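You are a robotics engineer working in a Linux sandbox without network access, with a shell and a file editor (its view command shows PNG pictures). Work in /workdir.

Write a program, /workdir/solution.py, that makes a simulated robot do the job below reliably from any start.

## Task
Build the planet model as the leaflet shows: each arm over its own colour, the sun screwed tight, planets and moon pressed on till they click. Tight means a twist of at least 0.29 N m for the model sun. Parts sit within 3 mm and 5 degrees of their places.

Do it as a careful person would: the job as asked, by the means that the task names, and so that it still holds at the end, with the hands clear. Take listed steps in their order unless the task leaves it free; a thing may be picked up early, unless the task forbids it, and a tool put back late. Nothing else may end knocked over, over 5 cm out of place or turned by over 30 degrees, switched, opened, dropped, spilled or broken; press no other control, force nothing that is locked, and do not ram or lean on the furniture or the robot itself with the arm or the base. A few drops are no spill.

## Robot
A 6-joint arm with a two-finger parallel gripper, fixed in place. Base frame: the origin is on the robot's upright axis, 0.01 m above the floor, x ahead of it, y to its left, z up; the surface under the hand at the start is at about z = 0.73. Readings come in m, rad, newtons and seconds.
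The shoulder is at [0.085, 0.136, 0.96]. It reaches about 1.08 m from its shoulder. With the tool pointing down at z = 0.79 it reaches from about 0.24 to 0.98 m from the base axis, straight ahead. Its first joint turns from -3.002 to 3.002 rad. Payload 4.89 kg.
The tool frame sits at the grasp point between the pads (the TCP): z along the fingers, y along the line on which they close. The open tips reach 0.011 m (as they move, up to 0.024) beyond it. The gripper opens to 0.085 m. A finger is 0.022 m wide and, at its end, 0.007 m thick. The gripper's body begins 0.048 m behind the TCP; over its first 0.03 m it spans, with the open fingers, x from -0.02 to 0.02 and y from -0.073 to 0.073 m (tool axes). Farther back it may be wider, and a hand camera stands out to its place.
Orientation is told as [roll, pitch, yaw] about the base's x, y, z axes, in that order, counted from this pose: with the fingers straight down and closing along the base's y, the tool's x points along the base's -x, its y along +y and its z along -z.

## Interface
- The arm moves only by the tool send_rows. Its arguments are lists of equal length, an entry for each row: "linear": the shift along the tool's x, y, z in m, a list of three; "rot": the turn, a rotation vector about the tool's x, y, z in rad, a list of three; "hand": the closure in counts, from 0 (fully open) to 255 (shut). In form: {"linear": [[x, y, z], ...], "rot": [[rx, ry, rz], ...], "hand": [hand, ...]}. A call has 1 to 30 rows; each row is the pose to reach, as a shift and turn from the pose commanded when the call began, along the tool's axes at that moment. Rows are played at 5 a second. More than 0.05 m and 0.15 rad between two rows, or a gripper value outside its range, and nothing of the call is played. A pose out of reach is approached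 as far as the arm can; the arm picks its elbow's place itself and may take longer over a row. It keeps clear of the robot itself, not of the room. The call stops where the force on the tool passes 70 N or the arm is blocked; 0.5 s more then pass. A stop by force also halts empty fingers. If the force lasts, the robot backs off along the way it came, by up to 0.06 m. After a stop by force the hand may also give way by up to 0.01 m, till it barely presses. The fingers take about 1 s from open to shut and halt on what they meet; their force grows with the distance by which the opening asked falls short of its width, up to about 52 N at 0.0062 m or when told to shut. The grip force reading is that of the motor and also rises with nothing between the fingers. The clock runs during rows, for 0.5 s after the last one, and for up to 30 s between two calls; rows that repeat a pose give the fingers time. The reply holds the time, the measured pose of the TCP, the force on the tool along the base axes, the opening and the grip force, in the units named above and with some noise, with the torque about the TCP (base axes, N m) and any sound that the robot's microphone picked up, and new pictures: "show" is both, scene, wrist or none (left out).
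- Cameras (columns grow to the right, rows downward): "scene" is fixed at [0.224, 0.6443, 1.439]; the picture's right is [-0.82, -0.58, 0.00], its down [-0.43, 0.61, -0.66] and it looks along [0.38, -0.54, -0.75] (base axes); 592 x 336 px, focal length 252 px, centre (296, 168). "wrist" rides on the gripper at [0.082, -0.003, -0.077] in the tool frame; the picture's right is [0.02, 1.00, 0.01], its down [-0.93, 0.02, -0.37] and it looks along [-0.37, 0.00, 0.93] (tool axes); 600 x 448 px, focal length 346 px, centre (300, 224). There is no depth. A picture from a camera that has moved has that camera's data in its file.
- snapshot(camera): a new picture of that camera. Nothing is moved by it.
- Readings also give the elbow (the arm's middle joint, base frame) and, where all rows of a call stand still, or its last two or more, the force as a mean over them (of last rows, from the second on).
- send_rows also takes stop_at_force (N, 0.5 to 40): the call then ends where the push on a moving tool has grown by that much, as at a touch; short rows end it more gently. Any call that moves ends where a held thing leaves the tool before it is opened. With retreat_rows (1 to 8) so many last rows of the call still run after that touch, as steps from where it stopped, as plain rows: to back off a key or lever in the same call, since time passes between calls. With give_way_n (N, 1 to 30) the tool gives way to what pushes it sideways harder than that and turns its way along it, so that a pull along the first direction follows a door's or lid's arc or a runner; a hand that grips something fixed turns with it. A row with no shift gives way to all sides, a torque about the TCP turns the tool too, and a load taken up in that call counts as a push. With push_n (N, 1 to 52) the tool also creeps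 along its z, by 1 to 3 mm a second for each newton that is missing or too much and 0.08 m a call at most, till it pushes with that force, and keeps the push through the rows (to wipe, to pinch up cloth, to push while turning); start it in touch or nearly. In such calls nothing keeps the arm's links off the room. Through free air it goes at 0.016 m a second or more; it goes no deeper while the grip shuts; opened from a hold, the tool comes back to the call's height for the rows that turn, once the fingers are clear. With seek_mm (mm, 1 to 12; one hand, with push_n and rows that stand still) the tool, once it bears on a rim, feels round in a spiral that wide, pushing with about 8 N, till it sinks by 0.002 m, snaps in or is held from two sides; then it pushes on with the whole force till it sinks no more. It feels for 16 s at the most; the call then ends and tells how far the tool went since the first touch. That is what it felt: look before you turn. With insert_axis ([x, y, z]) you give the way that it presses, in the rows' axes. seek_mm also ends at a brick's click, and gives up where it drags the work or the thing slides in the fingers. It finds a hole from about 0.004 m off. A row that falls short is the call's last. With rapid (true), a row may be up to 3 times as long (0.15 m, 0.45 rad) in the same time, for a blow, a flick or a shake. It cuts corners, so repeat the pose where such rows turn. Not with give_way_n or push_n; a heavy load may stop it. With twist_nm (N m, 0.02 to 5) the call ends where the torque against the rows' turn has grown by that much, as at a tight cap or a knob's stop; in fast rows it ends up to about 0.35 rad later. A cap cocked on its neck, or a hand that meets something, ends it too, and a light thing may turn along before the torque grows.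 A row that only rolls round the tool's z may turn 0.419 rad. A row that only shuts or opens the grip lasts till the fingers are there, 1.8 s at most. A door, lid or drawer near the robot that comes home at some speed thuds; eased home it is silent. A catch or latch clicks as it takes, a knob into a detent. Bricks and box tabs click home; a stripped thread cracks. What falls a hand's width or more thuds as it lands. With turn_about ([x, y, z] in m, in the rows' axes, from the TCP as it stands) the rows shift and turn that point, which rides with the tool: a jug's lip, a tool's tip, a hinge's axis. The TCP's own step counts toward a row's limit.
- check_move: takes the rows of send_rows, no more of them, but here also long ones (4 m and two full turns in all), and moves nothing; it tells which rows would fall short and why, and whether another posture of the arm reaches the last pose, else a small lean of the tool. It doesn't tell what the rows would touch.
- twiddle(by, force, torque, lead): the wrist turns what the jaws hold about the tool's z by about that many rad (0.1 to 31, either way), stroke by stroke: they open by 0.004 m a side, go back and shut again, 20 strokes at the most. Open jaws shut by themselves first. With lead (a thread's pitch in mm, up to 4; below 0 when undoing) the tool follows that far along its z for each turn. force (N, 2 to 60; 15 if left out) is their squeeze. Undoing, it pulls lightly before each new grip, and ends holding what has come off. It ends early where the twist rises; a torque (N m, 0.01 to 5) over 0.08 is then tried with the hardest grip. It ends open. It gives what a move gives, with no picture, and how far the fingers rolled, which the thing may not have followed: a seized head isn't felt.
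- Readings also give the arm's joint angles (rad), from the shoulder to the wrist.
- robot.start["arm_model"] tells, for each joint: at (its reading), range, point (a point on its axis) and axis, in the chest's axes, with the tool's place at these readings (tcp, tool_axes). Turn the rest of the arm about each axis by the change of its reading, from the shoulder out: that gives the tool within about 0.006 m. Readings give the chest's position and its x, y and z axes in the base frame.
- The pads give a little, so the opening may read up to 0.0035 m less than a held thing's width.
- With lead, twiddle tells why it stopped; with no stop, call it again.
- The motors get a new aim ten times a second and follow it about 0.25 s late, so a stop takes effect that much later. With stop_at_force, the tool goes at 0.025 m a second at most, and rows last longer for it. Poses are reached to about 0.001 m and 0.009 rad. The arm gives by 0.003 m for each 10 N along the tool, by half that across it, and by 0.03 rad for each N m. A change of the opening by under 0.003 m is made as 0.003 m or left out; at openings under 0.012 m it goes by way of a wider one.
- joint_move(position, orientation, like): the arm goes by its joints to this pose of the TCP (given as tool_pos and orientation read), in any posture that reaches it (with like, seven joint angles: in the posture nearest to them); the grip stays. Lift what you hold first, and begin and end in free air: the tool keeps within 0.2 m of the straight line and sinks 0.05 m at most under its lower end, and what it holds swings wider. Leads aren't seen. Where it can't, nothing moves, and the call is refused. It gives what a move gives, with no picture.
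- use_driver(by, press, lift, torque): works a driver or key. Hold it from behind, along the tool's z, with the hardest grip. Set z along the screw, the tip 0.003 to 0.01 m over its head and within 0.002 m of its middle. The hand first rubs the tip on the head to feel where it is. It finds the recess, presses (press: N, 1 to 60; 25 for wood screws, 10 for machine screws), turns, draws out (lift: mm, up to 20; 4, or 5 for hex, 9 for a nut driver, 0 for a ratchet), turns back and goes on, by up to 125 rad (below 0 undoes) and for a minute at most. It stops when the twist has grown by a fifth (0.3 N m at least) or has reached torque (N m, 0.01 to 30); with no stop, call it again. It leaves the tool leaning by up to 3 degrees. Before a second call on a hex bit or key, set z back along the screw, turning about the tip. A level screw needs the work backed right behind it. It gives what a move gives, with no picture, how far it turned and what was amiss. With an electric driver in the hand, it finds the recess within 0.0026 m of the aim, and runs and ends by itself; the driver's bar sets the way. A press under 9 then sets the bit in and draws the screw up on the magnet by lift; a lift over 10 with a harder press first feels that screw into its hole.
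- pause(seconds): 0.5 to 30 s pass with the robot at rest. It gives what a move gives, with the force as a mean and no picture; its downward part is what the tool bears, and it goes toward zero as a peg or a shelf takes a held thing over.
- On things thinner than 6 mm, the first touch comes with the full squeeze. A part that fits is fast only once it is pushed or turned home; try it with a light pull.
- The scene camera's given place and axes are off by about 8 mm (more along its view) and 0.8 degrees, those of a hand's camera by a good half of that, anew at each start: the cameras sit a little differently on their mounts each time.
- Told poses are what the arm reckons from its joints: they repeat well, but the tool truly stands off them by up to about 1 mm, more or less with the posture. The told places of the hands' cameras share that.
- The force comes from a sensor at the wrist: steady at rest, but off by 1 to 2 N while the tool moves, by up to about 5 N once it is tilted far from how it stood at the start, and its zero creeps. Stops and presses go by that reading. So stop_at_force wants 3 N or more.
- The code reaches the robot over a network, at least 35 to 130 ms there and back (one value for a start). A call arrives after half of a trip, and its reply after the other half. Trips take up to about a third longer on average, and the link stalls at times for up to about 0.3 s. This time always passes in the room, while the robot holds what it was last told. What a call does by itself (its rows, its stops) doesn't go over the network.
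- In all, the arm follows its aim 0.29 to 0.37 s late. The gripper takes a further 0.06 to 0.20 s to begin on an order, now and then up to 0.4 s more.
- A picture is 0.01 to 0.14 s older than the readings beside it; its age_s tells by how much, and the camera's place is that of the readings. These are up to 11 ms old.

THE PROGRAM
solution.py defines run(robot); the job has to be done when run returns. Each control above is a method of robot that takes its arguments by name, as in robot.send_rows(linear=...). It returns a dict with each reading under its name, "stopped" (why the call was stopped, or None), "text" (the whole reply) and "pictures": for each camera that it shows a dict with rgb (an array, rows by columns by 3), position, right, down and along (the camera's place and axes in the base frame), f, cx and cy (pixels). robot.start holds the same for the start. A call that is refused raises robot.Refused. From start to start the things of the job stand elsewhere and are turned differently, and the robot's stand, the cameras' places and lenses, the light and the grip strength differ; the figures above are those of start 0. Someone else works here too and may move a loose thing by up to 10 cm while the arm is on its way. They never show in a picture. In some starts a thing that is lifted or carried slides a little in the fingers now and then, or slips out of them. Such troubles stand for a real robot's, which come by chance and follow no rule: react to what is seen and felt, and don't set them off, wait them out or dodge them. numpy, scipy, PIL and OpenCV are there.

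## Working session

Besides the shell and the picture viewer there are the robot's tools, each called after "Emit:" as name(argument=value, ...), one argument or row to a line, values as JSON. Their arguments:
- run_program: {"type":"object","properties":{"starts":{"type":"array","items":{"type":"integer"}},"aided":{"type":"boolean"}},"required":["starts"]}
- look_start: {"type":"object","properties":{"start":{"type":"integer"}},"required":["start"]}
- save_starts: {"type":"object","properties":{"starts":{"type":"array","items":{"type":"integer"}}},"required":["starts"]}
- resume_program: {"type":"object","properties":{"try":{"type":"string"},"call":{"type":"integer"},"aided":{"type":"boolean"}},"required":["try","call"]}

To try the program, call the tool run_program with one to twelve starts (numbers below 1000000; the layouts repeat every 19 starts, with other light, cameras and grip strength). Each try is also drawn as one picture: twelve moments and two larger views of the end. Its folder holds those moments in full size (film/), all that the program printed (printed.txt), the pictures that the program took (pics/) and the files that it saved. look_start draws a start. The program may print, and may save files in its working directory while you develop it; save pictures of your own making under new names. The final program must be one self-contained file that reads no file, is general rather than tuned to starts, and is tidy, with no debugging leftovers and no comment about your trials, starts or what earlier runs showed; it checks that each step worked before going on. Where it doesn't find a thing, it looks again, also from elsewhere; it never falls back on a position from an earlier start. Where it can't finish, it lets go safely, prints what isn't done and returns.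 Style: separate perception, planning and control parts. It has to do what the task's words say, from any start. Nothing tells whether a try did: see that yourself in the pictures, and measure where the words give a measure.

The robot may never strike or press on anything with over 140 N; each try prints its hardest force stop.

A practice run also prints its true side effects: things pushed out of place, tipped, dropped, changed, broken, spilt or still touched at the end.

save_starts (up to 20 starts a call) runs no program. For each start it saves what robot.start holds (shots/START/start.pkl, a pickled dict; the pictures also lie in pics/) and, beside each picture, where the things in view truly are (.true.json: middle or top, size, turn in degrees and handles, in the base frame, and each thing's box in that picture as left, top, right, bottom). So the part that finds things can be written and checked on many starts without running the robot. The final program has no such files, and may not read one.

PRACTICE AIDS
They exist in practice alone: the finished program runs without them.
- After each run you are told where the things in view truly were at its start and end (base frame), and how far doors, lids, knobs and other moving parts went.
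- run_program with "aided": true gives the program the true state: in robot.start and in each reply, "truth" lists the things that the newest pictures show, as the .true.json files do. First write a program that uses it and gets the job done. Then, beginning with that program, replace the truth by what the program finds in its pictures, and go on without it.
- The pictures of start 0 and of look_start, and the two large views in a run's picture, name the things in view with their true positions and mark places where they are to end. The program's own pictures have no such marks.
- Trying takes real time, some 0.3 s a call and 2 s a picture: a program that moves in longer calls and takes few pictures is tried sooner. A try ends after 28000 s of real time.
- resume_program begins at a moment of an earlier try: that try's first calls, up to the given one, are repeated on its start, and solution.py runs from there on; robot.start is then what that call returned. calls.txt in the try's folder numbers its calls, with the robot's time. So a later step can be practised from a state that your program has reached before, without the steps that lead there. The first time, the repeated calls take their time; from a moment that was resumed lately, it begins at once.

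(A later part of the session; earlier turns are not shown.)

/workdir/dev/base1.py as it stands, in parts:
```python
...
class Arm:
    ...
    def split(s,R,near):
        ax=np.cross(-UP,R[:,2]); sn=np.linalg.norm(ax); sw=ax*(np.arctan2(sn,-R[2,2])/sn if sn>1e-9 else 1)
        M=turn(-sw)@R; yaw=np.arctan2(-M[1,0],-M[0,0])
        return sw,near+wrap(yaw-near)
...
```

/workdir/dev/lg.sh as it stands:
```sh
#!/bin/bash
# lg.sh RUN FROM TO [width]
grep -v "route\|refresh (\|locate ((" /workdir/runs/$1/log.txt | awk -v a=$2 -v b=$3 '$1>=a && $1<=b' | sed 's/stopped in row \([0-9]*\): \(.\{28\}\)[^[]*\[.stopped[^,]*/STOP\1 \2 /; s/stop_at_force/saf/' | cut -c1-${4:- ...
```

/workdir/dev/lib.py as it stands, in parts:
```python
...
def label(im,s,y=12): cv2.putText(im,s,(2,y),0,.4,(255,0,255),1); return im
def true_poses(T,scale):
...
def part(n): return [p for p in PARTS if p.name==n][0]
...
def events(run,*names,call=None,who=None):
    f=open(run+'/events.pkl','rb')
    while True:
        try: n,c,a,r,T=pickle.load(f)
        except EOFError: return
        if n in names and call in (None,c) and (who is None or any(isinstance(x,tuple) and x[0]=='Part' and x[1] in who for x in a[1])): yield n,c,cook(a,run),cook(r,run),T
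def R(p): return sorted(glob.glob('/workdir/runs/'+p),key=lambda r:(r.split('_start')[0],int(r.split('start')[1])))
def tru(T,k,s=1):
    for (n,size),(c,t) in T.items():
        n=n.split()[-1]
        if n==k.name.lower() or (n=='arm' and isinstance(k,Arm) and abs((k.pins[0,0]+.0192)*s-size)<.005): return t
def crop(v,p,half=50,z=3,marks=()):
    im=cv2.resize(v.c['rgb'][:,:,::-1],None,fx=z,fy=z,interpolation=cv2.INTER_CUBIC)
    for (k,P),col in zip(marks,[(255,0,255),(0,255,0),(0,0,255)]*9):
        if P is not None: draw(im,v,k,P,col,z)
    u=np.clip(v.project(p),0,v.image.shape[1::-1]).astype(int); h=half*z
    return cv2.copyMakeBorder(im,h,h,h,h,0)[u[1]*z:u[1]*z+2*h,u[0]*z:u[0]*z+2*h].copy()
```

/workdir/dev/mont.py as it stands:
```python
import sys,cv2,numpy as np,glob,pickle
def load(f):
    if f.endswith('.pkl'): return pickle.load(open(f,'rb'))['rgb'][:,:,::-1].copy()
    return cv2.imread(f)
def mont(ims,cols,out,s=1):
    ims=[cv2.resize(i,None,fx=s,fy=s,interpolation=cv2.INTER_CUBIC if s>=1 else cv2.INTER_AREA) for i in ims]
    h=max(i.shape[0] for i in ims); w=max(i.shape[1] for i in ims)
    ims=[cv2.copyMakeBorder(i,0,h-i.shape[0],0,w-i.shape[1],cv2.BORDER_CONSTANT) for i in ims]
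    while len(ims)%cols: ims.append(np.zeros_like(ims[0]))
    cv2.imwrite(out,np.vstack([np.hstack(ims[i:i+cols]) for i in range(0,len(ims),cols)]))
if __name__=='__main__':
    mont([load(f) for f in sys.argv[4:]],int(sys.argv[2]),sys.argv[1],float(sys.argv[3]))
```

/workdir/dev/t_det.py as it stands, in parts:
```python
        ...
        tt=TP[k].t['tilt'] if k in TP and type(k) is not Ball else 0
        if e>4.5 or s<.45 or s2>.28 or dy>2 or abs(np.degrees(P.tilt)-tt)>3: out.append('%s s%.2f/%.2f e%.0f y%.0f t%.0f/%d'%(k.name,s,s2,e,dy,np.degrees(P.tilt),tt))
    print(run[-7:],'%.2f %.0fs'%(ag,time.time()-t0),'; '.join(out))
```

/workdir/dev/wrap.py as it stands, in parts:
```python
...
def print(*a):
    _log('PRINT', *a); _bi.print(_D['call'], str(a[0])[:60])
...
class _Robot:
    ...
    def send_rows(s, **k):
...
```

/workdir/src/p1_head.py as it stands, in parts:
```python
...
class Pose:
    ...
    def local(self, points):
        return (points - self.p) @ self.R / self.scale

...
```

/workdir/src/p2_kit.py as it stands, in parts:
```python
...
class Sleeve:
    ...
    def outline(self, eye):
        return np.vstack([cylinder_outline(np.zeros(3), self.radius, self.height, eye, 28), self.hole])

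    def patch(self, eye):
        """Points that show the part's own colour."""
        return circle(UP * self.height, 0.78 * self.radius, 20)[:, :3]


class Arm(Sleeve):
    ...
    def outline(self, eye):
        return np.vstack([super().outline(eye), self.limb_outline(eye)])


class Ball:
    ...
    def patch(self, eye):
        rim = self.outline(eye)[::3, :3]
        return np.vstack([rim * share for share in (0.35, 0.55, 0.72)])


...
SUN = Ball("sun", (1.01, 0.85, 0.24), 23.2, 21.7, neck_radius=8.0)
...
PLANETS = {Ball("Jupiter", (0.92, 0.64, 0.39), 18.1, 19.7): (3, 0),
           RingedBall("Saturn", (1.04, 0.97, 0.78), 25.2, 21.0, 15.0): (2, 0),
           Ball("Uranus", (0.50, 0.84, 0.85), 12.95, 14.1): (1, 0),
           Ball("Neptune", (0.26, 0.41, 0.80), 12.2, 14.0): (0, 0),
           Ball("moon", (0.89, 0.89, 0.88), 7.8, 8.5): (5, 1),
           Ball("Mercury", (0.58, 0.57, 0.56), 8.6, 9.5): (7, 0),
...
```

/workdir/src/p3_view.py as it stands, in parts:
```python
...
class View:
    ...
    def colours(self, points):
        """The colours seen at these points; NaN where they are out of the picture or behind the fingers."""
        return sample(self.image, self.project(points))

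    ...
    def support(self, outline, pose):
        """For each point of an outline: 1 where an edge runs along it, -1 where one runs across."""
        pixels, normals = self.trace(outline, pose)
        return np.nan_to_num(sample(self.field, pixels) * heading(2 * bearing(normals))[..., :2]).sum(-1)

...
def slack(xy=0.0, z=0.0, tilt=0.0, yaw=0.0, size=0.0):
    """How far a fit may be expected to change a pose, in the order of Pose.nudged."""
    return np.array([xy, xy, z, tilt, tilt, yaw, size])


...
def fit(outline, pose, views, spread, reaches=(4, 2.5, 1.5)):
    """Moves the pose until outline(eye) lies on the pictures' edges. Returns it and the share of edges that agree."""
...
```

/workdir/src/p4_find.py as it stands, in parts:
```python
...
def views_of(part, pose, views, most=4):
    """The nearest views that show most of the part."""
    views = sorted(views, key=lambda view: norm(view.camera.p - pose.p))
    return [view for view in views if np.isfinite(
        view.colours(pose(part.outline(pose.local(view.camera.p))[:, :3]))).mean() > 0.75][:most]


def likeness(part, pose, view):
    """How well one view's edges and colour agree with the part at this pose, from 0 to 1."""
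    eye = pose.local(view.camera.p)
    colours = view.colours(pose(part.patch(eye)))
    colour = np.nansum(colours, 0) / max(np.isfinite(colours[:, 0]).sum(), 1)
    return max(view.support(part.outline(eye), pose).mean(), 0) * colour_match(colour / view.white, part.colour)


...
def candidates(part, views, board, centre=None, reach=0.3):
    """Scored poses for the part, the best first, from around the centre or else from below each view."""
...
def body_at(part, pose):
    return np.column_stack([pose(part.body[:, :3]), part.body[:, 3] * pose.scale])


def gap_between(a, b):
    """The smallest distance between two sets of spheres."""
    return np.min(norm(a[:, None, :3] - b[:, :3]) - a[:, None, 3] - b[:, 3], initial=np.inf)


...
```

```bash
cd /workdir && cat > solution.py <<'E'
import numpy as np
def run(robot):
    def st(r):
        return [ (t['yaw'],t['centre']) for t in r.get('truth') or [] if 'stand' in t['name']][:1]
    out=[]
    for k in range(14):
        r=robot.send_rows(linear=[[0,0,0]]*2,rot=[[0,0,.025],[0,0,.05]],hand=[255]*2,**({'show':'wrist'} if k%2 else {}))
        out.append('%.2f/%.0f%s'%(r['ft_torque'][2],r['wrist_force'][2],'/%s'%st(r)[0][0] if k%2 else ''))
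    print(' '.join(out))
    print([t for t in r['truth'] if 'size' not in t])
E
dev/lg.sh 021_start9 560 700 | grep -v "     \. " | head -40; dev/lg.sh 021_start9 1945 2110 | grep -v "     \. " | cut -c1-180 | grep -v "grasp\|> pick"
```

```text
 560 1189.3 measure_held (moon <0.3 0.0 17.5 y-179.9 t179.8> <600.9 105.0 912.6 y-179.9 t179.8> v560) -> <2.6 -0.1 15.5 y-179.9 t179.8>  TRUE@553 [0.934, 0.131, 0.741] y20.0 t0 z[0.733, 0.749]
 560 1189.3 track_stand (<669.2 157.3 742.0 y14.8 t0.0> v560) -> <668.7 157.2 742.0 y14.8 t0.0>  TRUE@560 [0.669, 0.157, 0.815] y-120.0 t0 z[0.742, 0.889]
 560 1189.3 measure_pin (green arm 1 <668.7 157.2 824.0 y-120.2 t0.0> v560) -> [0.5988 0.1057 0.845 ]  TRUE@560 [0.64, 0.133, 0.837] y-122.0 t0 z[0.824, 0.851]
 562 1192.4 lower ( <598.8 105.7 853.3 y-0.2 t0.0> 0.0093 4 0.001) -> 0.006602  end<597.9 106.0 859.9 y0.0 t0.0>
 564 1195.0 lower ( <599.7 105.7 853.3 y-0.2 t0.0> 0.0093 4 0.001) -> 0.008002  end<600.7 105.5 861.3 y0.0 t0.0>
 566 1197.5 lower ( <599.2 106.5 853.3 y-0.2 t0.0> 0.0093 4 0.001) -> 0.008002  end<598.9 106.5 861.3 y0.0 t0.0>
 568 1200.1 lower ( <598.3 106.5 853.3 y-0.2 t0.0> 0.0093 4 0.001) -> 0.008002  end<599.0 106.5 861.3 y0.0 t0.0>
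 570 1204.0 lower ( <597.9 105.7 853.3 y-0.2 t0.0> 0.0093 4 0.001) -> 0.001502  end<596.8 105.7 854.8 y0.0 t0.0>
 574 1209.2 track_stand (<668.7 157.2 742.0 y14.8 t0.0> v574) -> <668.9 157.4 742.0 y14.9 t0.0>  TRUE@574 [0.669, 0.157, 0.815] y-120.0 t0 z[0.742, 0.889]
 574 1209.2 shows_mounted (moon <600.4 104.6 853.3 y-120.1 t0.0> 0 v574) -> True  TRUE@553 [0.934, 0.131, 0.741] y20.0 t0 z[0.733, 0.749]
 574 1209.2 grasp ( Mars T24 0 [517]) -> (<0.0 0.0 17.6 y150.0 t180.0> 0.02955)  
 574 1209.2 > install ( Mercury)
 668 1429.7 PRINT Mercury: it isn't where it seemed to be
 668 1429.7 > install ( Mercury)
1950 4263.5 identify ( Earth (v1946 v1948 v1950)) -> None  0.71
1950 4263.5 orient_ball (Earth <947.2 -96.9 745.2 y0.0 t0.0> (v1946 v1948 v1950) <753.9 18.3 742.0 y-88.4 t0.0>) -> (<947.2 -96.9 745.2 y0.0 t0.0> 0.8909)  TRUE@1950 [0.947, -0.097
1950 4263.5 inspect ( Earth) -> <947.2 -96.9 745.2 y0.0 t0.0>  TRUE@1950 [0.947, -0.097, 0.744] y-75.0 t0 z[0.733, 0.756]
1953 4268.0 confirm (Earth <947.2 -96.9 745.2 y0.0 t0.0> v1953) -> <947.1 -97.1 745.2 y0.0 t0.0>  TRUE@1953 [0.947, -0.097, 0.744] y-75.0 t0 z[0.733, 0.756]
1960 4279.9 measure_held (Earth <0.6 0.0 16.9 y160.0 t179.9> <629.2 88.5 916.1 y-170.1 t179.9> v1960) -> <3.5 0.1 13.7 y160.0 t179.9>  TRUE@1960 [0.628, 0.088, 0.898] y-45.0 t0 z[0
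1960 4279.9 track_stand (<668.9 157.4 742.0 y14.9 t0.0> v1960) -> <669.0 157.3 742.0 y14.9 t0.0>  TRUE@1960 [0.669, 0.157, 0.815] y-120.0 t0 z[0.742, 0.889]
1960 4279.9 measure_pin (green arm 0 <669.0 157.3 824.0 y-120.1 t0.0> v1960) -> [0.6273 0.0887 0.845 ]  TRUE@1960 [0.64, 0.133, 0.837] y-121.0 t0 z[0.824, 0.851]
1962 4282.6 lower ( <627.3 88.7 857.3 y29.9 t0.0> 0.0093 4 0.001) -> 0.009365  end<627.0 89.1 866.6 y29.9 t0.2>
1964 4284.8 lower ( <628.2 88.7 857.3 y29.9 t0.0> 0.0093 4 0.001) -> 0.009558  end<628.5 87.8 866.8 y29.9 t0.2>
1966 4287.1 lower ( <627.7 89.5 857.3 y29.9 t0.0> 0.0093 4 0.001) -> 0.009357  end<627.4 89.6 866.6 y29.9 t0.1>
1968 4289.3 lower ( <626.8 89.5 857.3 y29.9 t0.0> 0.0093 4 0.001) -> 0.009457  end<626.8 89.1 866.7 y29.9 t0.1>
1970 4291.6 lower ( <626.4 88.7 857.3 y29.9 t0.0> 0.0093 4 0.001) -> 0.009465  end<626.7 88.9 866.7 y29.9 t0.1>
1972 4293.7 lower ( <626.8 87.9 857.3 y29.9 t0.0> 0.0093 4 0.001) -> 0.008965  end<625.8 88.2 866.2 y29.9 t0.2>
1974 4296.0 lower ( <627.7 87.9 857.3 y29.9 t0.0> 0.0093 4 0.001) -> 0.009357  end<628.3 88.5 866.6 y29.9 t0.1>
1976 4298.2 lower ( <629.1 88.7 857.3 y29.9 t0.0> 0.0093 4 0.001) -> 0.009457  end<629.1 88.4 866.7 y29.9 t0.1>
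1978 4300.4 lower ( <628.7 89.7 857.3 y29.9 t0.0> 0.0093 4 0.001) -> 0.009257  end<628.7 89.1 866.5 y29.9 t0.1>
1980 4302.6 lower ( <627.8 90.4 857.3 y29.9 t0.0> 0.0093 4 0.001) -> 0.009257  end<627.5 90.7 866.5 y29.9 t0.1>
1982 4304.9 lower ( <626.7 90.4 857.3 y29.9 t0.0> 0.0093 4 0.001) -> 0.009257  end<627.0 90.3 866.5 y29.9 t0.1>
1984 4307.1 lower ( <625.8 89.7 857.3 y29.9 t0.0> 0.0093 4 0.001) -> 0.009457  end<626.3 89.8 866.7 y29.9 t0.1>
1986 4309.6 lower ( <625.5 88.7 857.3 y29.9 t0.0> 0.0093 4 0.001) -> 0.007465  end<624.8 88.9 864.7 y29.9 t0.1>
1988 4312.1 lower ( <625.8 87.6 857.3 y29.9 t0.0> 0.0093 4 0.001) -> 0.008265  end<625.2 88.0 865.5 y29.9 t0.2>
1990 4314.4 lower ( <626.7 87.0 857.3 y29.9 t0.0> 0.0093 4 0.001) -> 0.009357  end<627.2 86.8 866.6 y29.9 t0.1>
1992 4316.6 lower ( <627.8 87.0 857.3 y29.9 t0.0> 0.0093 4 0.001) -> 0.009265  end<628.3 87.3 866.5 y29.9 t0.1>
1994 4318.9 lower ( <628.7 87.6 857.3 y29.9 t0.0> 0.0093 4 0.001) -> 0.009258  end<628.4 87.3 866.5 y29.9 t0.2>
1995 4320.5 PRINT Earth: its hole doesn't find the pin
1995 4320.5 > set_down ( T60)
1997 4323.6 measure_held (Earth <3.5 0.1 13.7 y160.0 t179.9> <689.1 -75.8 810.1 y-140.1 t179.6> v1997) -> <3.7 0.4 13.7 y160.0 t179.9>  TRUE@1997 [0.688, -0.076, 0.792] y-15.0 t1 z
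1999 4326.6 lower ( <685.9 -77.7 754.3 y59.9 t0.0> 0.006 3 0.0015) -> 0.002871  end<685.7 -77.9 757.1 y59.9 t0.3>
2003 4334.9 track_stand (<669.0 157.3 742.0 y14.9 t0.0> v2003) -> <669.1 157.5 742.0 y14.9 t0.0>  TRUE@2003 [0.669, 0.157, 0.815] y-120.0 t0 z[0.742, 0.889]
2003 4334.9 > install ( Earth)
2009 4349.0 identify ( Earth (v2005 v2007 v2009)) -> None  0.57
2009 4349.0 orient_ball (Earth <685.9 -78.0 756.3 y59.9 t0.3> (v2005 v2007 v2009) <753.9 18.3 742.0 y-88.4 t0.0>) -> (<685.9 -78.0 756.3 y0.0 t0.0> 0.4738)  TRUE@2009 [0.688, -0.07
2009 4349.0 inspect ( Earth) -> <685.9 -78.0 756.3 y0.0 t0.0>  TRUE@2009 [0.688, -0.076, 0.753] y-15.0 t0 z[0.742, 0.764]
2012 4354.4 confirm (Earth <685.9 -78.0 756.3 y0.0 t0.0> v2012) -> <686.2 -77.8 756.3 y0.0 t0.0>  TRUE@2012 [0.688, -0.076, 0.753] y-15.0 t0 z[0.742, 0.764]
2017 4363.4 measure_held (Earth <0.5 0.0 16.9 y80.0 t179.8> <629.8 88.3 916.5 y109.8 t179.6> v2017) -> <4.9 -0.0 16.5 y80.0 t179.8>  TRUE@2017 [0.629, 0.09, 0.896] y14.0 t0 z[0.885
2017 4363.4 track_stand (<669.1 157.5 742.0 y14.9 t0.0> v2017) -> <669.1 157.3 742.0 y14.8 t0.0>  TRUE@2017 [0.669, 0.157, 0.815] y-120.0 t0 z[0.742, 0.889]
2017 4363.4 measure_pin (green arm 0 <669.1 157.3 824.0 y-120.2 t0.0> v2017) -> [0.6271 0.0889 0.845 ]  TRUE@2017 [0.641, 0.133, 0.837] y-121.0 t0 z[0.824, 0.851]
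2019 4366.2 lower ( <627.1 88.9 857.3 y29.9 t0.0> 0.0093 4 0.001) -> 0.009166  end<627.8 89.5 866.4 y29.9 t0.3>
2021 4368.5 lower ( <628.0 88.9 857.3 y29.9 t0.0> 0.0093 4 0.001) -> 0.009066  end<627.7 88.3 866.3 y29.9 t0.3>
2023 4371.5 lower ( <627.5 89.7 857.3 y29.9 t0.0> 0.0093 4 0.001) -> 0.007166  end<626.8 91.0 864.4 y29.9 t0.3>
2025 4373.8 lower ( <626.6 89.7 857.3 y29.9 t0.0> 0.0093 4 0.001) -> 0.009066  end<627.1 88.6 866.3 y29.9 t0.3>
2027 4376.4 lower ( <626.2 88.9 857.3 y29.9 t0.0> 0.0093 4 0.001) -> 0.007466  end<626.5 90.3 864.7 y29.9 t0.3>
2029 4378.8 lower ( <626.6 88.2 857.3 y29.9 t0.0> 0.0093 4 0.001) -> 0.009166  end<626.6 87.7 866.4 y29.9 t0.3>
2031 4381.2 lower ( <627.5 88.2 857.3 y29.9 t0.0> 0.0093 4 0.001) -> 0.009166  end<627.2 88.1 866.4 y29.9 t0.3>
2033 4383.4 lower ( <628.9 88.9 857.3 y29.9 t0.0> 0.0093 4 0.001) -> 0.009166  end<628.8 89.3 866.4 y29.9 t0.3>
2035 4385.8 lower ( <628.5 90.0 857.3 y29.9 t0.0> 0.0093 4 0.001) -> 0.009266  end<628.3 90.1 866.5 y29.9 t0.3>
2037 4388.5 lower ( <627.6 90.6 857.3 y29.9 t0.0> 0.0093 4 0.001) -> 0.007166  end<626.9 91.1 864.4 y29.9 t0.3>
2039 4391.1 lower ( <626.5 90.6 857.3 y29.9 t0.0> 0.0093 4 0.001) -> 0.007066  end<626.4 90.7 864.3 y29.9 t0.3>
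2041 4394.0 lower ( <625.6 90.0 857.3 y29.9 t0.0> 0.0093 4 0.001) -> 0.006566  end<626.2 90.8 863.8 y29.9 t0.3>
2043 4396.3 lower ( <625.3 88.9 857.3 y29.9 t0.0> 0.0093 4 0.001) -> 0.009066  end<625.4 87.9 866.3 y29.9 t0.3>
2045 4398.6 lower ( <625.6 87.9 857.3 y29.9 t0.0> 0.0093 4 0.001) -> 0.009066  end<625.5 87.8 866.3 y29.9 t0.3>
2047 4401.0 lower ( <626.5 87.2 857.3 y29.9 t0.0> 0.0093 4 0.001) -> 0.009266  end<626.1 87.0 866.5 y29.9 t0.3>
2049 4403.3 lower ( <627.6 87.2 857.3 y29.9 t0.0> 0.0093 4 0.001) -> 0.009166  end<628.2 87.5 866.4 y29.9 t0.3>
2051 4405.5 lower ( <628.5 87.9 857.3 y29.9 t0.0> 0.0093 4 0.001) -> 0.009166  end<628.8 87.9 866.4 y29.9 t0.3>
2052 4407.1 PRINT Earth: its hole doesn't find the pin
2052 4407.1 > set_down ( T60)
2054 4410.1 measure_held (Earth <4.9 -0.0 16.5 y80.0 t179.8> <686.7 -82.3 812.4 y109.8 t179.6> v2054) -> <5.2 0.1 16.5 y80.0 t179.8>  TRUE@2054 [0.686, -0.08, 0.792] y14.0 t1 z[0.7
2056 4413.2 lower ( <685.9 -77.7 754.3 y29.9 t0.0> 0.006 3 0.0015) -> 0.002362  end<685.4 -77.7 756.6 y29.9 t0.3>
2060 4419.6 track_stand (<669.1 157.3 742.0 y14.8 t0.0> v2060) -> <669.1 157.1 742.0 y15.0 t0.0>  TRUE@2060 [0.669, 0.157, 0.815] y-120.0 t0 z[0.742, 0.889]
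2060 4419.6 > install ( Earth)
2066 4435.0 identify ( Earth (v2062 v2064 v2066)) -> None  0.73
2066 4435.0 orient_ball (Earth <686.6 -80.2 753.9 y29.9 t0.3> (v2062 v2064 v2066) <753.9 18.3 742.0 y-88.4 t0.0>) -> (<686.6 -80.2 753.9 y0.0 t0.0> 0.9)  TRUE@2066 [0.686, -0.08, 0
2066 4435.0 inspect ( Earth) -> <686.6 -80.2 753.9 y0.0 t0.0>  TRUE@2066 [0.686, -0.08, 0.753] y13.0 t0 z[0.742, 0.764]
2070 4439.9 confirm (Earth <686.6 -80.2 753.9 y0.0 t0.0> v2070) -> <686.5 -80.4 753.9 y0.0 t0.0>  TRUE@2070 [0.686, -0.08, 0.753] y13.0 t0 z[0.742, 0.764]
2076 4449.3 measure_held (Earth <-0.5 0.0 17.7 y-169.8 t179.7> <628.4 87.7 917.3 y-169.8 t179.7> v2076) -> <2.2 0.2 15.4 y-169.8 t179.7>  TRUE@2076 [0.629, 0.088, 0.898] y13.0 t0 z
2076 4449.3 track_stand (<669.1 157.1 742.0 y15.0 t0.0> v2076) -> <668.8 157.3 742.0 y15.0 t0.0>  TRUE@2076 [0.669, 0.157, 0.815] y-120.0 t0 z[0.742, 0.889]
2076 4449.3 measure_pin (green arm 0 <668.8 157.3 824.0 y-120.0 t0.0> v2076) -> [0.6271 0.0887 0.845 ]  TRUE@2076 [0.641, 0.133, 0.837] y-121.0 t0 z[0.824, 0.851]
2078 4452.2 lower ( <627.1 88.7 857.3 y-0.0 t0.0> 0.0093 4 0.001) -> 0.00878  end<627.2 88.6 866.0 y0.0 t0.0>
2080 4454.6 lower ( <628.0 88.7 857.3 y-0.0 t0.0> 0.0093 4 0.001) -> 0.00878  end<627.8 88.6 866.0 y0.0 t0.0>
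2082 4457.1 lower ( <627.5 89.4 857.3 y-0.0 t0.0> 0.0093 4 0.001) -> 0.00878  end<627.3 89.8 866.0 y0.0 t0.0>
2084 4459.5 lower ( <626.6 89.4 857.3 y-0.0 t0.0> 0.0093 4 0.001) -> 0.00778  end<626.1 88.8 865.0 y0.0 t0.0>
2086 4462.1 lower ( <626.2 88.7 857.3 y-0.0 t0.0> 0.0093 4 0.001) -> 0.00868  end<626.8 88.9 865.9 y0.0 t0.0>
2088 4464.7 lower ( <626.6 87.9 857.3 y-0.0 t0.0> 0.0093 4 0.001) -> 0.00798  end<626.1 88.3 865.2 y0.0 t0.0>
2090 4467.0 lower ( <627.5 87.9 857.3 y-0.0 t0.0> 0.0093 4 0.001) -> 0.00868  end<627.9 87.1 865.9 y0.0 t0.0>
2092 4469.3 lower ( <628.9 88.7 857.3 y-0.0 t0.0> 0.0093 4 0.001) -> 0.00858  end<629.3 89.2 865.8 y0.0 t0.0>
2094 4471.8 lower ( <628.6 89.7 857.3 y-0.0 t0.0> 0.0093 4 0.001) -> 0.00898  end<628.7 89.9 866.2 y0.0 t0.0>
2096 4474.1 lower ( <627.7 90.4 857.3 y-0.0 t0.0> 0.0093 4 0.001) -> 0.00858  end<627.3 90.4 865.8 y0.0 t0.0>
2098 4476.5 lower ( <626.5 90.4 857.3 y-0.0 t0.0> 0.0093 4 0.001) -> 0.00868  end<626.8 89.9 865.9 y0.0 t0.0>
2100 4479.1 lower ( <625.6 89.7 857.3 y-0.0 t0.0> 0.0093 4 0.001) -> 0.00698  end<625.1 89.1 864.2 y0.0 t0.1>
2102 4482.1 lower ( <625.3 88.7 857.3 y-0.0 t0.0> 0.0093 4 0.001) -> 0.00608  end<625.1 88.7 863.3 y0.0 t0.1>
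2104 4485.8 lower ( <625.6 87.6 857.3 y-0.0 t0.0> 0.0093 4 0.001) -> 0.002076  end<625.1 88.1 859.3 y-0.1 t0.1>
2108 4491.2 track_stand (<668.8 157.3 742.0 y15.0 t0.0> v2108) -> <669.4 156.7 742.0 y15.1 t0.0>  TRUE@2108 [0.669, 0.157, 0.815] y-120.0 t0 z[0.742, 0.889]
2108 4491.2 shows_mounted (Earth <629.5 87.3 857.3 y-119.9 t0.0> 0 v2108) -> True  TRUE@2108 [0.627, 0.088, 0.856] y13.0 t0 z[0.845, 0.867]
2108 4491.2 > install ( Mars)
```

Emit:
resume_program(
  try="021_start9",
  call=308,
  aided=true,
)

```text
start 9: the program ran to its end; ended at 737 s after 14 calls; force stops 0; side effects: pl sun is still touched; picture: runs/022_start9/film.png
truly, at the start (base frame, m): planet stand middle [0.669, 0.156, 0.815], turned -118.0 degrees; planet arm middle [0.863, 0.484, 0.756], turned 102.0 degrees; planet arm middle [0.773, 0.497, 0.756], turned 79.0 degrees; planet arm middle [0.824, 0.501, 0.756], turned 94.0 degrees; planet arm middle [0.71, 0.495, 0.756], turned 100.0 degrees; planet arm middle [0.588, 0.592, 0.756], turned -141.0 degrees; planet arm middle [0.661, -0.035, 0.756], turned -66.0 degrees; planet arm middle [0.63, 0.482, 0.756], turned -3.0 degrees; planet arm middle [0.601, -0.062, 0.756], turned 126.0 degrees; brass sleeve middle [0.688, 0.343, 0.75], turned -71.0 degrees; planet neptune middle [0.814, -0.115, 0.753], turned -66.0 degrees; planet uranus middle [0.653, -0.222, 0.755], turned -28.0 degrees; planet saturn middle [0.834, -0.232, 0.749], turned -167.0 degrees; planet jupiter middle [0.738, 0.008, 0.76], turned -148.0 degrees; planet mars middle [0.773, -0.088, 0.751], turned -50.0 degrees; planet venus middle [0.716, -0.246, 0.744], turned 39.0 degrees
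truly, at the end (base frame, m): planet stand middle [0.668, 0.158, 0.815], turned -134.0 degrees; planet arm middle [0.753, 0.159, 0.78], turned 1.0 degrees; planet arm middle [0.668, 0.081, 0.792], turned -89.0 degrees; planet arm middle [0.62, 0.204, 0.803], turned 136.0 degrees; planet arm middle [0.706, 0.12, 0.815], turned -44.0 degrees; planet arm middle [0.698, 0.189, 0.826], turned 46.0 degrees; planet arm middle [0.635, 0.14, 0.838], turned -134.0 degrees; planet arm middle [0.667, 0.184, 0.849], turned 91.0 degrees; planet arm middle [0.649, 0.157, 0.86], turned -179.0 degrees; brass sleeve middle [0.667, 0.158, 0.867], turned -134.0 degrees; planet neptune middle [0.814, -0.115, 0.753], turned -66.0 degrees; planet uranus middle [0.653, -0.222, 0.755], turned -28.0 degrees; planet saturn middle [0.834, -0.232, 0.749], turned -167.0 degrees; planet jupiter middle [0.778, 0.018, 0.76], turned -148.0 degrees; planet venus middle [0.716, -0.246, 0.744], turned 39.0 degrees; model moon middle [0.934, 0.131, 0.741], turned 20.0 degrees
0.16/1 0.20/1/-120.0 0.23/1 0.25/1/-120.0 0.31/1 0.32/0/-120.0 0.36/0 0.38/1/-122.0 0.37/1 0.36/0/-124.0 0.38/0 0.39/0/-129.0 0.39/1 0.29/0/-134.0
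[]
```

```bash
cd /workdir; cat > dev/t_held.py <<'E'
from lib import *
ims=[]
for run in R(sys.argv[1]):
    for n,c,a,r,T in events(run,'measure_held',who=[p.name for p in [SUN,*PLANETS]]):
        k,held,tool,v=a; t=tru(T,k,held.scale)
        p,ag=fit(k.outline,tool@held,[v],slack(.002,0,0,0,.05),(5,3,2,1.5))
        print(run[-10:],c,k.name,held.p*1000,r.p*1000,'free size',tool.local(p.p)*1000,'%.3f %.3f r=%.2f'%(p.scale,held.scale,k.radius*p.scale*1000),t and t['size'])
        ims.append(label(crop(v,(tool@held).p,75,2,[(k,tool@r),(k,tool@held)]),f'{run[-8:]} {c}'))
mont(ims[:18],6,'/workdir/tmp/m.png')
E
cd dev; python t_held.py '021_start9'; cd ..; dev/lg.sh 021_start9 345 560 | grep "lower\|install\|measure_pin\|snap" | cut -c1-150;  dev/lg.sh 021_start9 2108 2140 | grep "lower\|install\|measure_pin\|snap" | cut -c1-150; grep "locate" runs/021_start9/log.txt | awk '$1<50 || ($1>574 && $1<640)' | sed 's/(v[0-9 v]*)//' | cut -c1-1200
```

```text
021_start9 52 Jupiter [ 0.3933  0.     16.4463] [ 1.0121  0.0074 14.7169] free size [-0.453  -0.0924 16.4465] 0.997 0.980 r=18.04 [0.035, 0.035, 0.037]
021_start9 269 sun [-0.036   0.     12.4657] [ 0.1505  0.1689 11.6727] free size [-0.5498  0.135  12.4691] 0.988 0.980 r=22.93 [0.046, 0.046, 0.044]
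021_start9 361 Jupiter [ 0.2365  0.     16.4431] [ 1.1272  0.0797 14.8231] free size [-0.23   -0.0327 16.4419] 0.997 0.980 r=18.05 [0.035, 0.035, 0.037]
021_start9 445 Saturn [-0.2762  0.     12.0903] [-0.7014 -0.0053 12.5597] free size [-0.2074  0.0761 12.1132] 0.971 0.980 r=24.46 [0.05, 0.05, 0.031]
021_start9 465 Saturn [-0.7659  0.     11.8515] [-1.0283 -0.0286 11.851 ] free size [-1.0292 -0.0255 11.8507] 0.981 0.980 r=24.71 [0.05, 0.05, 0.031]
021_start9 487 Uranus [ 0.572   0.     17.8535] [-0.0002  0.0522 17.8506] free size [-0.0186  0.0459 17.8534] 0.985 0.980 r=12.76 [0.025, 0.025, 0.027]
021_start9 508 Neptune [-0.0849  0.     17.2734] [ 2.0463 -0.189  14.9725] free size [ 0.0661 -0.3289 17.3254] 1.003 0.980 r=12.23 [0.024, 0.024, 0.026]
021_start9 528 Neptune [-0.6198  0.     17.0045] [-0.5761  0.1162 17.0023] free size [-0.6568 -0.1768 17.0038] 1.002 0.980 r=12.22 [0.024, 0.024, 0.026]
021_start9 560 moon [ 0.272   0.     17.5073] [ 2.5773 -0.1476 15.4519] free size [ 0.9095 -0.3944 17.5062] 1.000 0.980 r=7.80 [0.015, 0.015, 0.016]
021_start9 1960 Earth [ 0.5991  0.     16.8876] [ 3.5282  0.1049 13.6822] free size [ 0.8195 -0.0724 16.8879] 1.010 0.980 r=10.81 [0.021, 0.021, 0.023]
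021_start9 1997 Earth [ 3.5282  0.1049 13.6822] [ 3.7264  0.3578 13.6844] free size [ 3.7733  0.3826 13.6845] 0.973 0.980 r=10.41 [0.021, 0.021, 0.023]
021_start9 2017 Earth [ 0.4768  0.     16.9303] [ 4.9256 -0.0478 16.4965] free size [ 1.9592  0.1883 16.9384] 0.847 0.980 r=9.06 [0.021, 0.021, 0.023]
021_start9 2054 Earth [ 4.9256 -0.0478 16.4965] [ 5.1903  0.1425 16.497 ] free size [ 5.1904  0.1419 16.4973] 0.980 0.980 r=10.49 [0.021, 0.021, 0.023]
021_start9 2076 Earth [-0.4662  0.     17.6508] [ 2.2485  0.1537 15.3577] free size [ 0.3274  0.0121 17.6525] 1.003 0.980 r=10.73 [0.021, 0.021, 0.023]
021_start9 2126 Mars [ 0.1792  0.     17.3123] [ 0.7132 -0.2466 17.3119] free size [ 0.8448 -0.2242 17.3143] 0.998 0.980 r=8.93 [0.018, 0.018, 0.019]
 361  801.0 measure_pin (orange arm 0 <669.1 157.6 801.2 y-30.2 t0.0> v361) -> [0.7701 0.0968 0.8222]  TRUE@361 [0.715, 0.13, 0.815] y-31.0 t0 z[0.801
 363  804.6 lower ( <770.1 96.8 841.5 y-0.1 t0.0> 0.0093 4 0.001) -> 0.004997  end<770.6 97.0 846.5 y-0.0 t0.0>
 365  807.8 lower ( <771.0 96.8 841.5 y-0.1 t0.0> 0.0093 4 0.001) -> 0.004997  end<770.8 97.0 846.5 y-0.0 t0.0>
 367  811.9 lower ( <770.6 97.5 841.5 y-0.1 t0.0> 0.0093 4 0.001) -> 0.001197  end<770.4 97.2 842.7 y-0.0 t0.0>
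 371  817.4 > install ( Saturn)
 447  974.8 lower ( <722.9 -135.5 762.6 y-0.0 t0.0> 0.006 3 0.0015) -> -0.0009118  end<722.5 -135.4 761.7 y-0.1 t0.2>
 465 1008.0 measure_pin (brown arm 0 <669.2 157.6 789.8 y149.8 t0.0> v465) -> [0.5474 0.2299 0.8107]  TRUE@465 [0.612, 0.191, 0.803] y149.0 t0 z[0.789
 467 1012.6 lower ( <547.4 229.9 831.3 y-0.3 t0.0> 0.0093 4 0.001) -> 0.0005111  end<547.5 229.7 831.8 y-0.6 t0.1>
 468 1014.2     . 4 255 {'saf': 6} [0.5478, 0.2291, 0.8426] [0.0, 0.003, 2.084] F [0.4, -0.5, 1.2] T 0.01 w 0.0491 stopped in row 4: the force on the 
 472 1020.8 > install ( Uranus)
 487 1051.6 measure_pin (teal arm 0 <669.1 157.3 778.3 y-75.3 t0.0> v487) -> [0.7086 0.0005 0.7993]  TRUE@487 [0.687, 0.083, 0.792] y-76.0 t0 z[0.778,
 489 1056.2 lower ( <708.6 0.5 813.1 y-0.3 t0.0> 0.0093 4 0.001) -> 0.0009017  end<709.3 0.3 814.0 y-0.5 t0.2>
 490 1057.8     . 5 255 {'saf': 6} [0.7088, 0.0003, 0.8309] [0.0, 0.0, -1.58] F [0.5, -1.0, 1.4] T 0.03 w 0.0244 stopped in row 5: the force on the to
 494 1063.2 > install ( Neptune)
 510 1095.6 lower ( <793.8 -145.3 755.7 y-0.0 t0.0> 0.006 3 0.0015) -> 0.002699  end<793.7 -145.3 758.4 y-0.0 t0.2>
 528 1128.9 measure_pin (blue arm 0 <668.8 157.6 766.9 y14.8 t0.0> v528) -> [0.8443 0.2031 0.7879]  TRUE@528 [0.752, 0.179, 0.78] y14.0 t0 z[0.766, 0.
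 530 1133.5 lower ( <844.3 203.1 801.6 y29.8 t0.0> 0.0093 4 0.001) -> 0.001068  end<844.5 203.1 802.7 y29.6 t0.1>
 535 1140.5 > install ( moon)
 560 1189.3 measure_pin (green arm 1 <668.7 157.2 824.0 y-120.2 t0.0> v560) -> [0.5988 0.1057 0.845 ]  TRUE@560 [0.64, 0.133, 0.837] y-122.0 t0 z[0.82
2108 4491.2 > install ( Mars)
2126 4526.1 measure_pin (red arm 0 <669.2 157.3 812.6 y60.1 t0.0> v2126) -> [0.7187 0.2413 0.8336]  TRUE@2126 [0.691, 0.195, 0.826] y59.0 t0 z[0.812, 
2128 4530.4 lower ( <718.7 241.3 843.5 y0.1 t0.0> 0.0093 4 0.001) -> 0.0001979  end<718.3 241.3 843.7 y0.0 t0.0>
  38   81.2 locate ((blue arm teal arm brown arm orange arm red arm green arm yellow arm grey arm sleeve sun Jupiter Saturn Uranus Neptune moon Mercury Venus Earth Mars)  <753.9 18.3 742.0 y-88.4 t0.0> [366]) -> {Neptune:<813.5 -115.6 753.8 y0.0 t0.0>, Mars:<772.9 -88.0 751.6 y0.0 t0.0>, sun:<652.8 -148.5 763.7 y0.0 t0.0>, Uranus:<653.6 -222.4 755.2 y0.0 t0.0>, yellow arm:<603.8 483.3 741.7 y-3.2 t1.3>, red arm:<622.8 619.3 742.2 y-141.3 t1.0>, Jupiter:<737.8 8.6 761.7 y0.0 t0.0>, sleeve:<688.1 342.7 741.8 y19.1 t1.2>, green arm:<657.7 2.1 742.0 y-66.0 t0.7>, orange arm:<719.4 441.8 741.6 y99.9 t0.6>, teal arm:<758.3 422.5 741.7 y78.6 t1.2>, grey arm:<612.3 -76.8 742.0 y126.1 t0.5>, Mercury:<886.3 -224.1 750.5 y0.0 t0.0>, moon:<934.7 130.8 741.0 y0.0 t0.0>, brown arm:<828.6 435.4 744.1 y94.0 t1.4>, Venus:<718.3 -244.7 750.6 y0.0 t0.0>, Earth:<947.0 -97.3 745.4 y0.0 t0.0>} 19.3s 
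  44  123.6 locate ((blue arm Saturn)  <753.9 18.3 742.0 y-88.4 t0.0> [779] [0.7378 0.0086 0.7617] 0.15) -> {}  
 581 1230.9 locate ((Mercury Venus)  <753.9 18.3 742.0 y-88.4 t0.0> [368] [ 0.8822 -0.2232  0.7515] 0.15) -> {}  
 604 1279.5 locate ((Mercury Venus)  <753.9 18.3 742.0 y-88.4 t0.0> [368]) -> {Mercury:<888.7 -224.3 750.7 y0.0 t0.0>, Venus:<719.6 -244.8 750.0 y0.0 t0.0>} 1.2s 
 610 1294.0 locate ((Mercury)  <753.9 18.3 742.0 y-88.4 t0.0> [369] [ 0.8887 -0.2243  0.7515] 0.15) -> {}  
 633 1346.4 locate ((Mercury)  <753.9 18.3 742.0 y-88.4 t0.0> [369]) -> {Mercury:<888.5 -224.3 750.6 y0.0 t0.0>}  
 639 1362.5 locate ((Mercury)  <753.9 18.3 742.0 y-88.4 t0.0> [369] [ 0.8885 -0.2243  0.7515] 0.15) -> {}  
```

View /workdir/tmp/m.png

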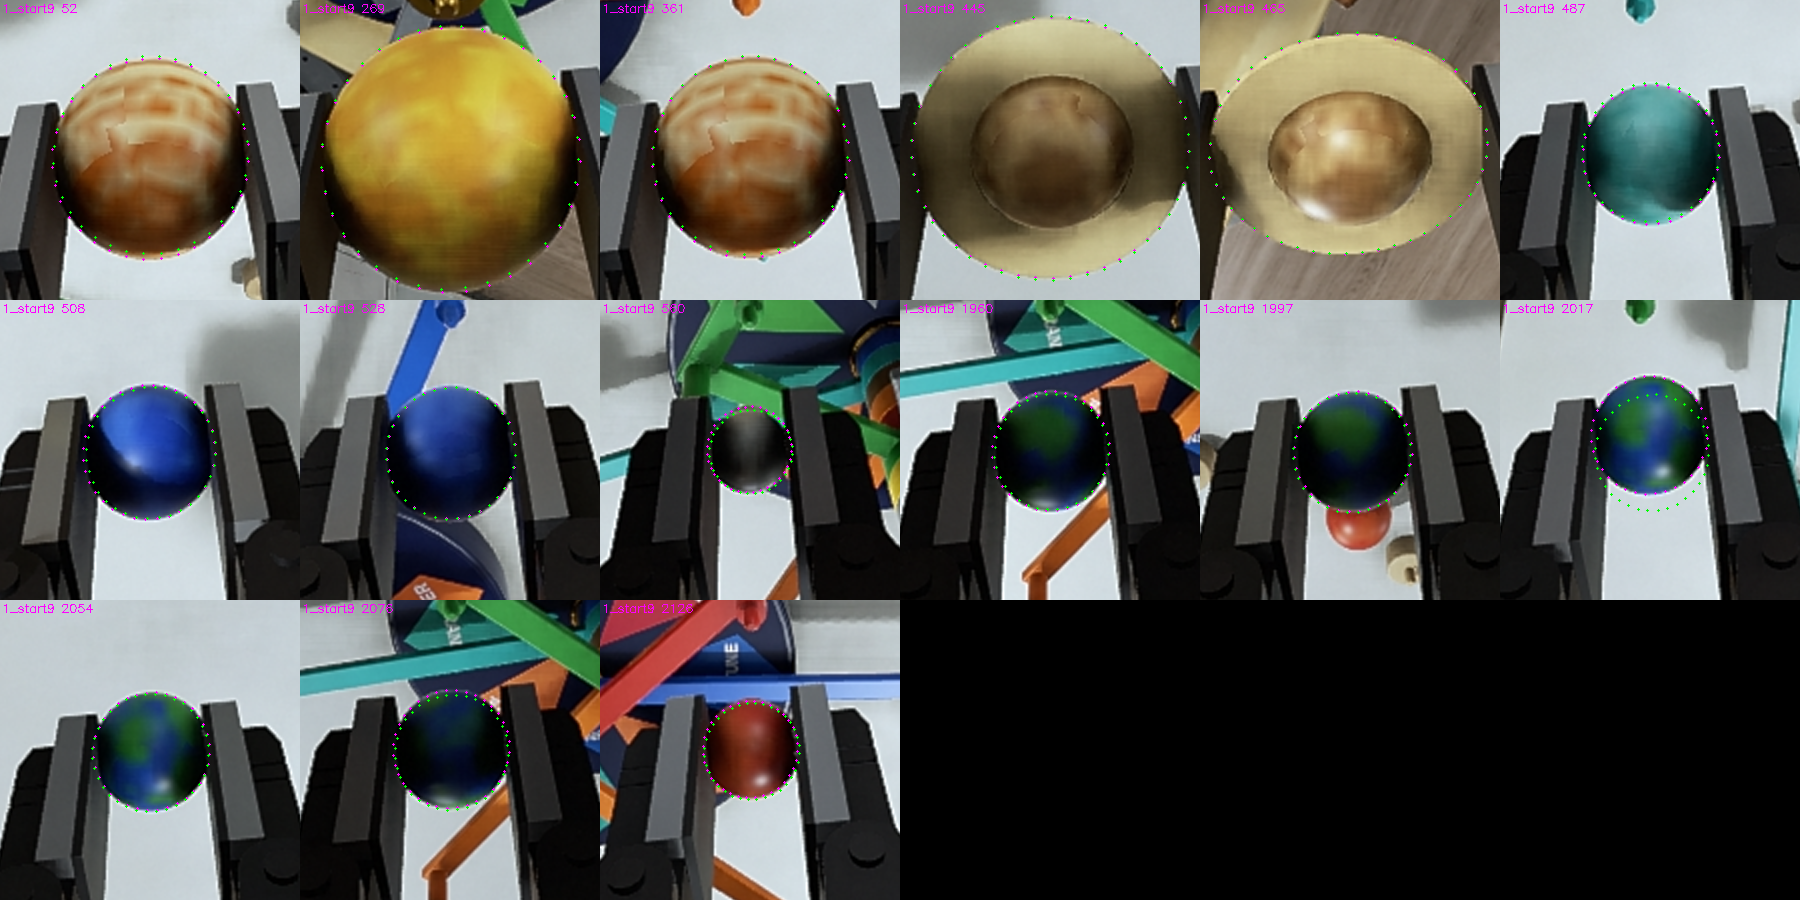

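```bash
cd /workdir/dev && cat > t_loc.py <<'E'
from lib import *
run=R(sys.argv[1])[0]; ims=[]
for spec in sys.argv[2:]:
    call,name=spec.split(':'); k=part(name)
    for n,c,a,r,T in events(run,'locate',call=int(call)):
        parts,V,board,taken,*area=a; t=tru(T,k,board.scale); print(name,t and (t['centre'],t['yaw'],t['tilt']))
        C=candidates(k,V,board,*area)
        for p,s in C[:3]:
            vs=views_of(k,p,V)
            print('  ',p.p*1000,'%.0f %.2f gap %.4f'%(np.degrees(p.yaw),s,gap_between(body_at(k,p),taken)),['%.2f/%.2f'%(v.support(k.outline(p.local(v.camera.p)),p).mean(),likeness(k,p,v)) for v in vs],[ (np.nanmean(v.colours(p(k.patch(p.local(v.camera.p)))),0)/v.white).round(2).tolist() for v in vs][:0])
        P=true_poses([t],board.scale)[k]
        for v in views_of(k,P,V)[:3]:
            print('    true colour',np.nanmean(v.colours(P(k.patch(P.local(v.camera.p)))),0)/v.white,k.colour,v.white)
            ims.append(label(crop(v,P.p,50,3,[(k,C[0][0] if C else None),(k,P)]),str(v.call)))
mont(ims,6,'/workdir/tmp/m.png')
E
grep "locate ((.*Venus" ../runs/021_start9/log.txt | grep "0.15)" | awk '{print $1}' | tr '\n' ' '; python t_loc.py 021_start9 581:Mercury 38:Saturn "38:blue arm" $(grep "locate ((.*Venus" ../runs/021_start9/log.txt | grep "0.15)" | awk '$1>1250{print $1}' | head -1):Venus
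```

```text
479 500 518 546 581 1254 1284 1314 1344 1374 1404 1434 1464 1494 1524 1554 1584 1614 1644 1674 1704 1734 1764 1794 1824 1854 1884 1914 1944 1950 2009 2066 2114 Mercury ([0.889, -0.225, 0.742], 68.0, 5)
   [ 812.5699 -157.6694  749.9372] 0 0.13 gap 0.0222 ['0.66/0.43', '0.09/0.06'] []
   [ 810.7565 -159.0295  753.7129] 0 0.10 gap 0.0216 ['0.58/0.41', '-0.06/0.00'] []
   [ 891.7433 -219.3859  748.9441] 0 0.09 gap 0.0128 ['0.60/0.54', '-0.30/0.00', '-0.14/0.00'] []
    true colour [0.7682 0.757  0.7544] [0.58 0.57 0.56] [0.8123 0.8415 0.8504]
    true colour [0.5806 0.5748 0.6028] [0.58 0.57 0.56] [0.792  0.8321 0.8213]
    true colour [0.4521 0.4552 0.4794] [0.58 0.57 0.56] [0.9331 0.9394 0.8967]
Saturn ([0.834, -0.232, 0.749], -167.0, 26)
   [595.9972 487.5337 757.1232] -8 0.19 gap 0.2283 ['0.58/0.50', '0.34/0.33', '0.29/0.27'] []
   [595.307  483.354  749.4241] 0 0.19 gap 0.2229 ['0.46/0.45', '0.42/0.35', '0.37/0.25'] []
   [596.3458 487.3294 754.4048] 8 0.18 gap 0.2278 ['0.31/0.31', '0.39/0.38', '0.40/0.38'] []
    true colour [1.0603 0.9808 0.7598] [1.04 0.97 0.78] [0.8001 0.8399 0.8377]
blue arm ([0.863, 0.484, 0.756], 102.0, 0)
   [758.274  422.6694 741.8625] 78 0.20 gap 0.1777 ['0.74/0.30'] []
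   [757.0737 422.2131 738.942 ] 78 0.18 gap 0.1778 ['0.76/0.31'] []
   [759.4783 422.2264 738.6266] 167 0.04 gap 0.1788 ['0.27/0.12'] []
Venus ([0.716, -0.246, 0.744], 39.0, 0)
   [ 717.3458 -251.8356  750.463 ] 0 0.21 gap 0.0214 ['0.82/0.81', '0.02/0.01', '0.28/0.23'] []
   [ 716.2793 -245.8044  744.2573] 0 0.20 gap 0.0252 ['0.78/0.62', '0.87/0.85', '0.81/0.80'] []
   [ 718.3728 -244.6886  751.782 ] 0 0.09 gap 0.0242 ['0.08/0.07', '0.34/0.33', '0.12/0.11'] []
    true colour [0.8002 0.6898 0.3422] [0.95 0.89 0.5 ] [0.7844 0.8294 0.817 ]
    true colour [0.9963 0.9108 0.4983] [0.95 0.89 0.5 ] [0.7444 0.7815 0.798 ]
    true colour [1.0351 0.9441 0.5384] [0.95 0.89 0.5 ] [0.7629 0.804  0.7804]
```

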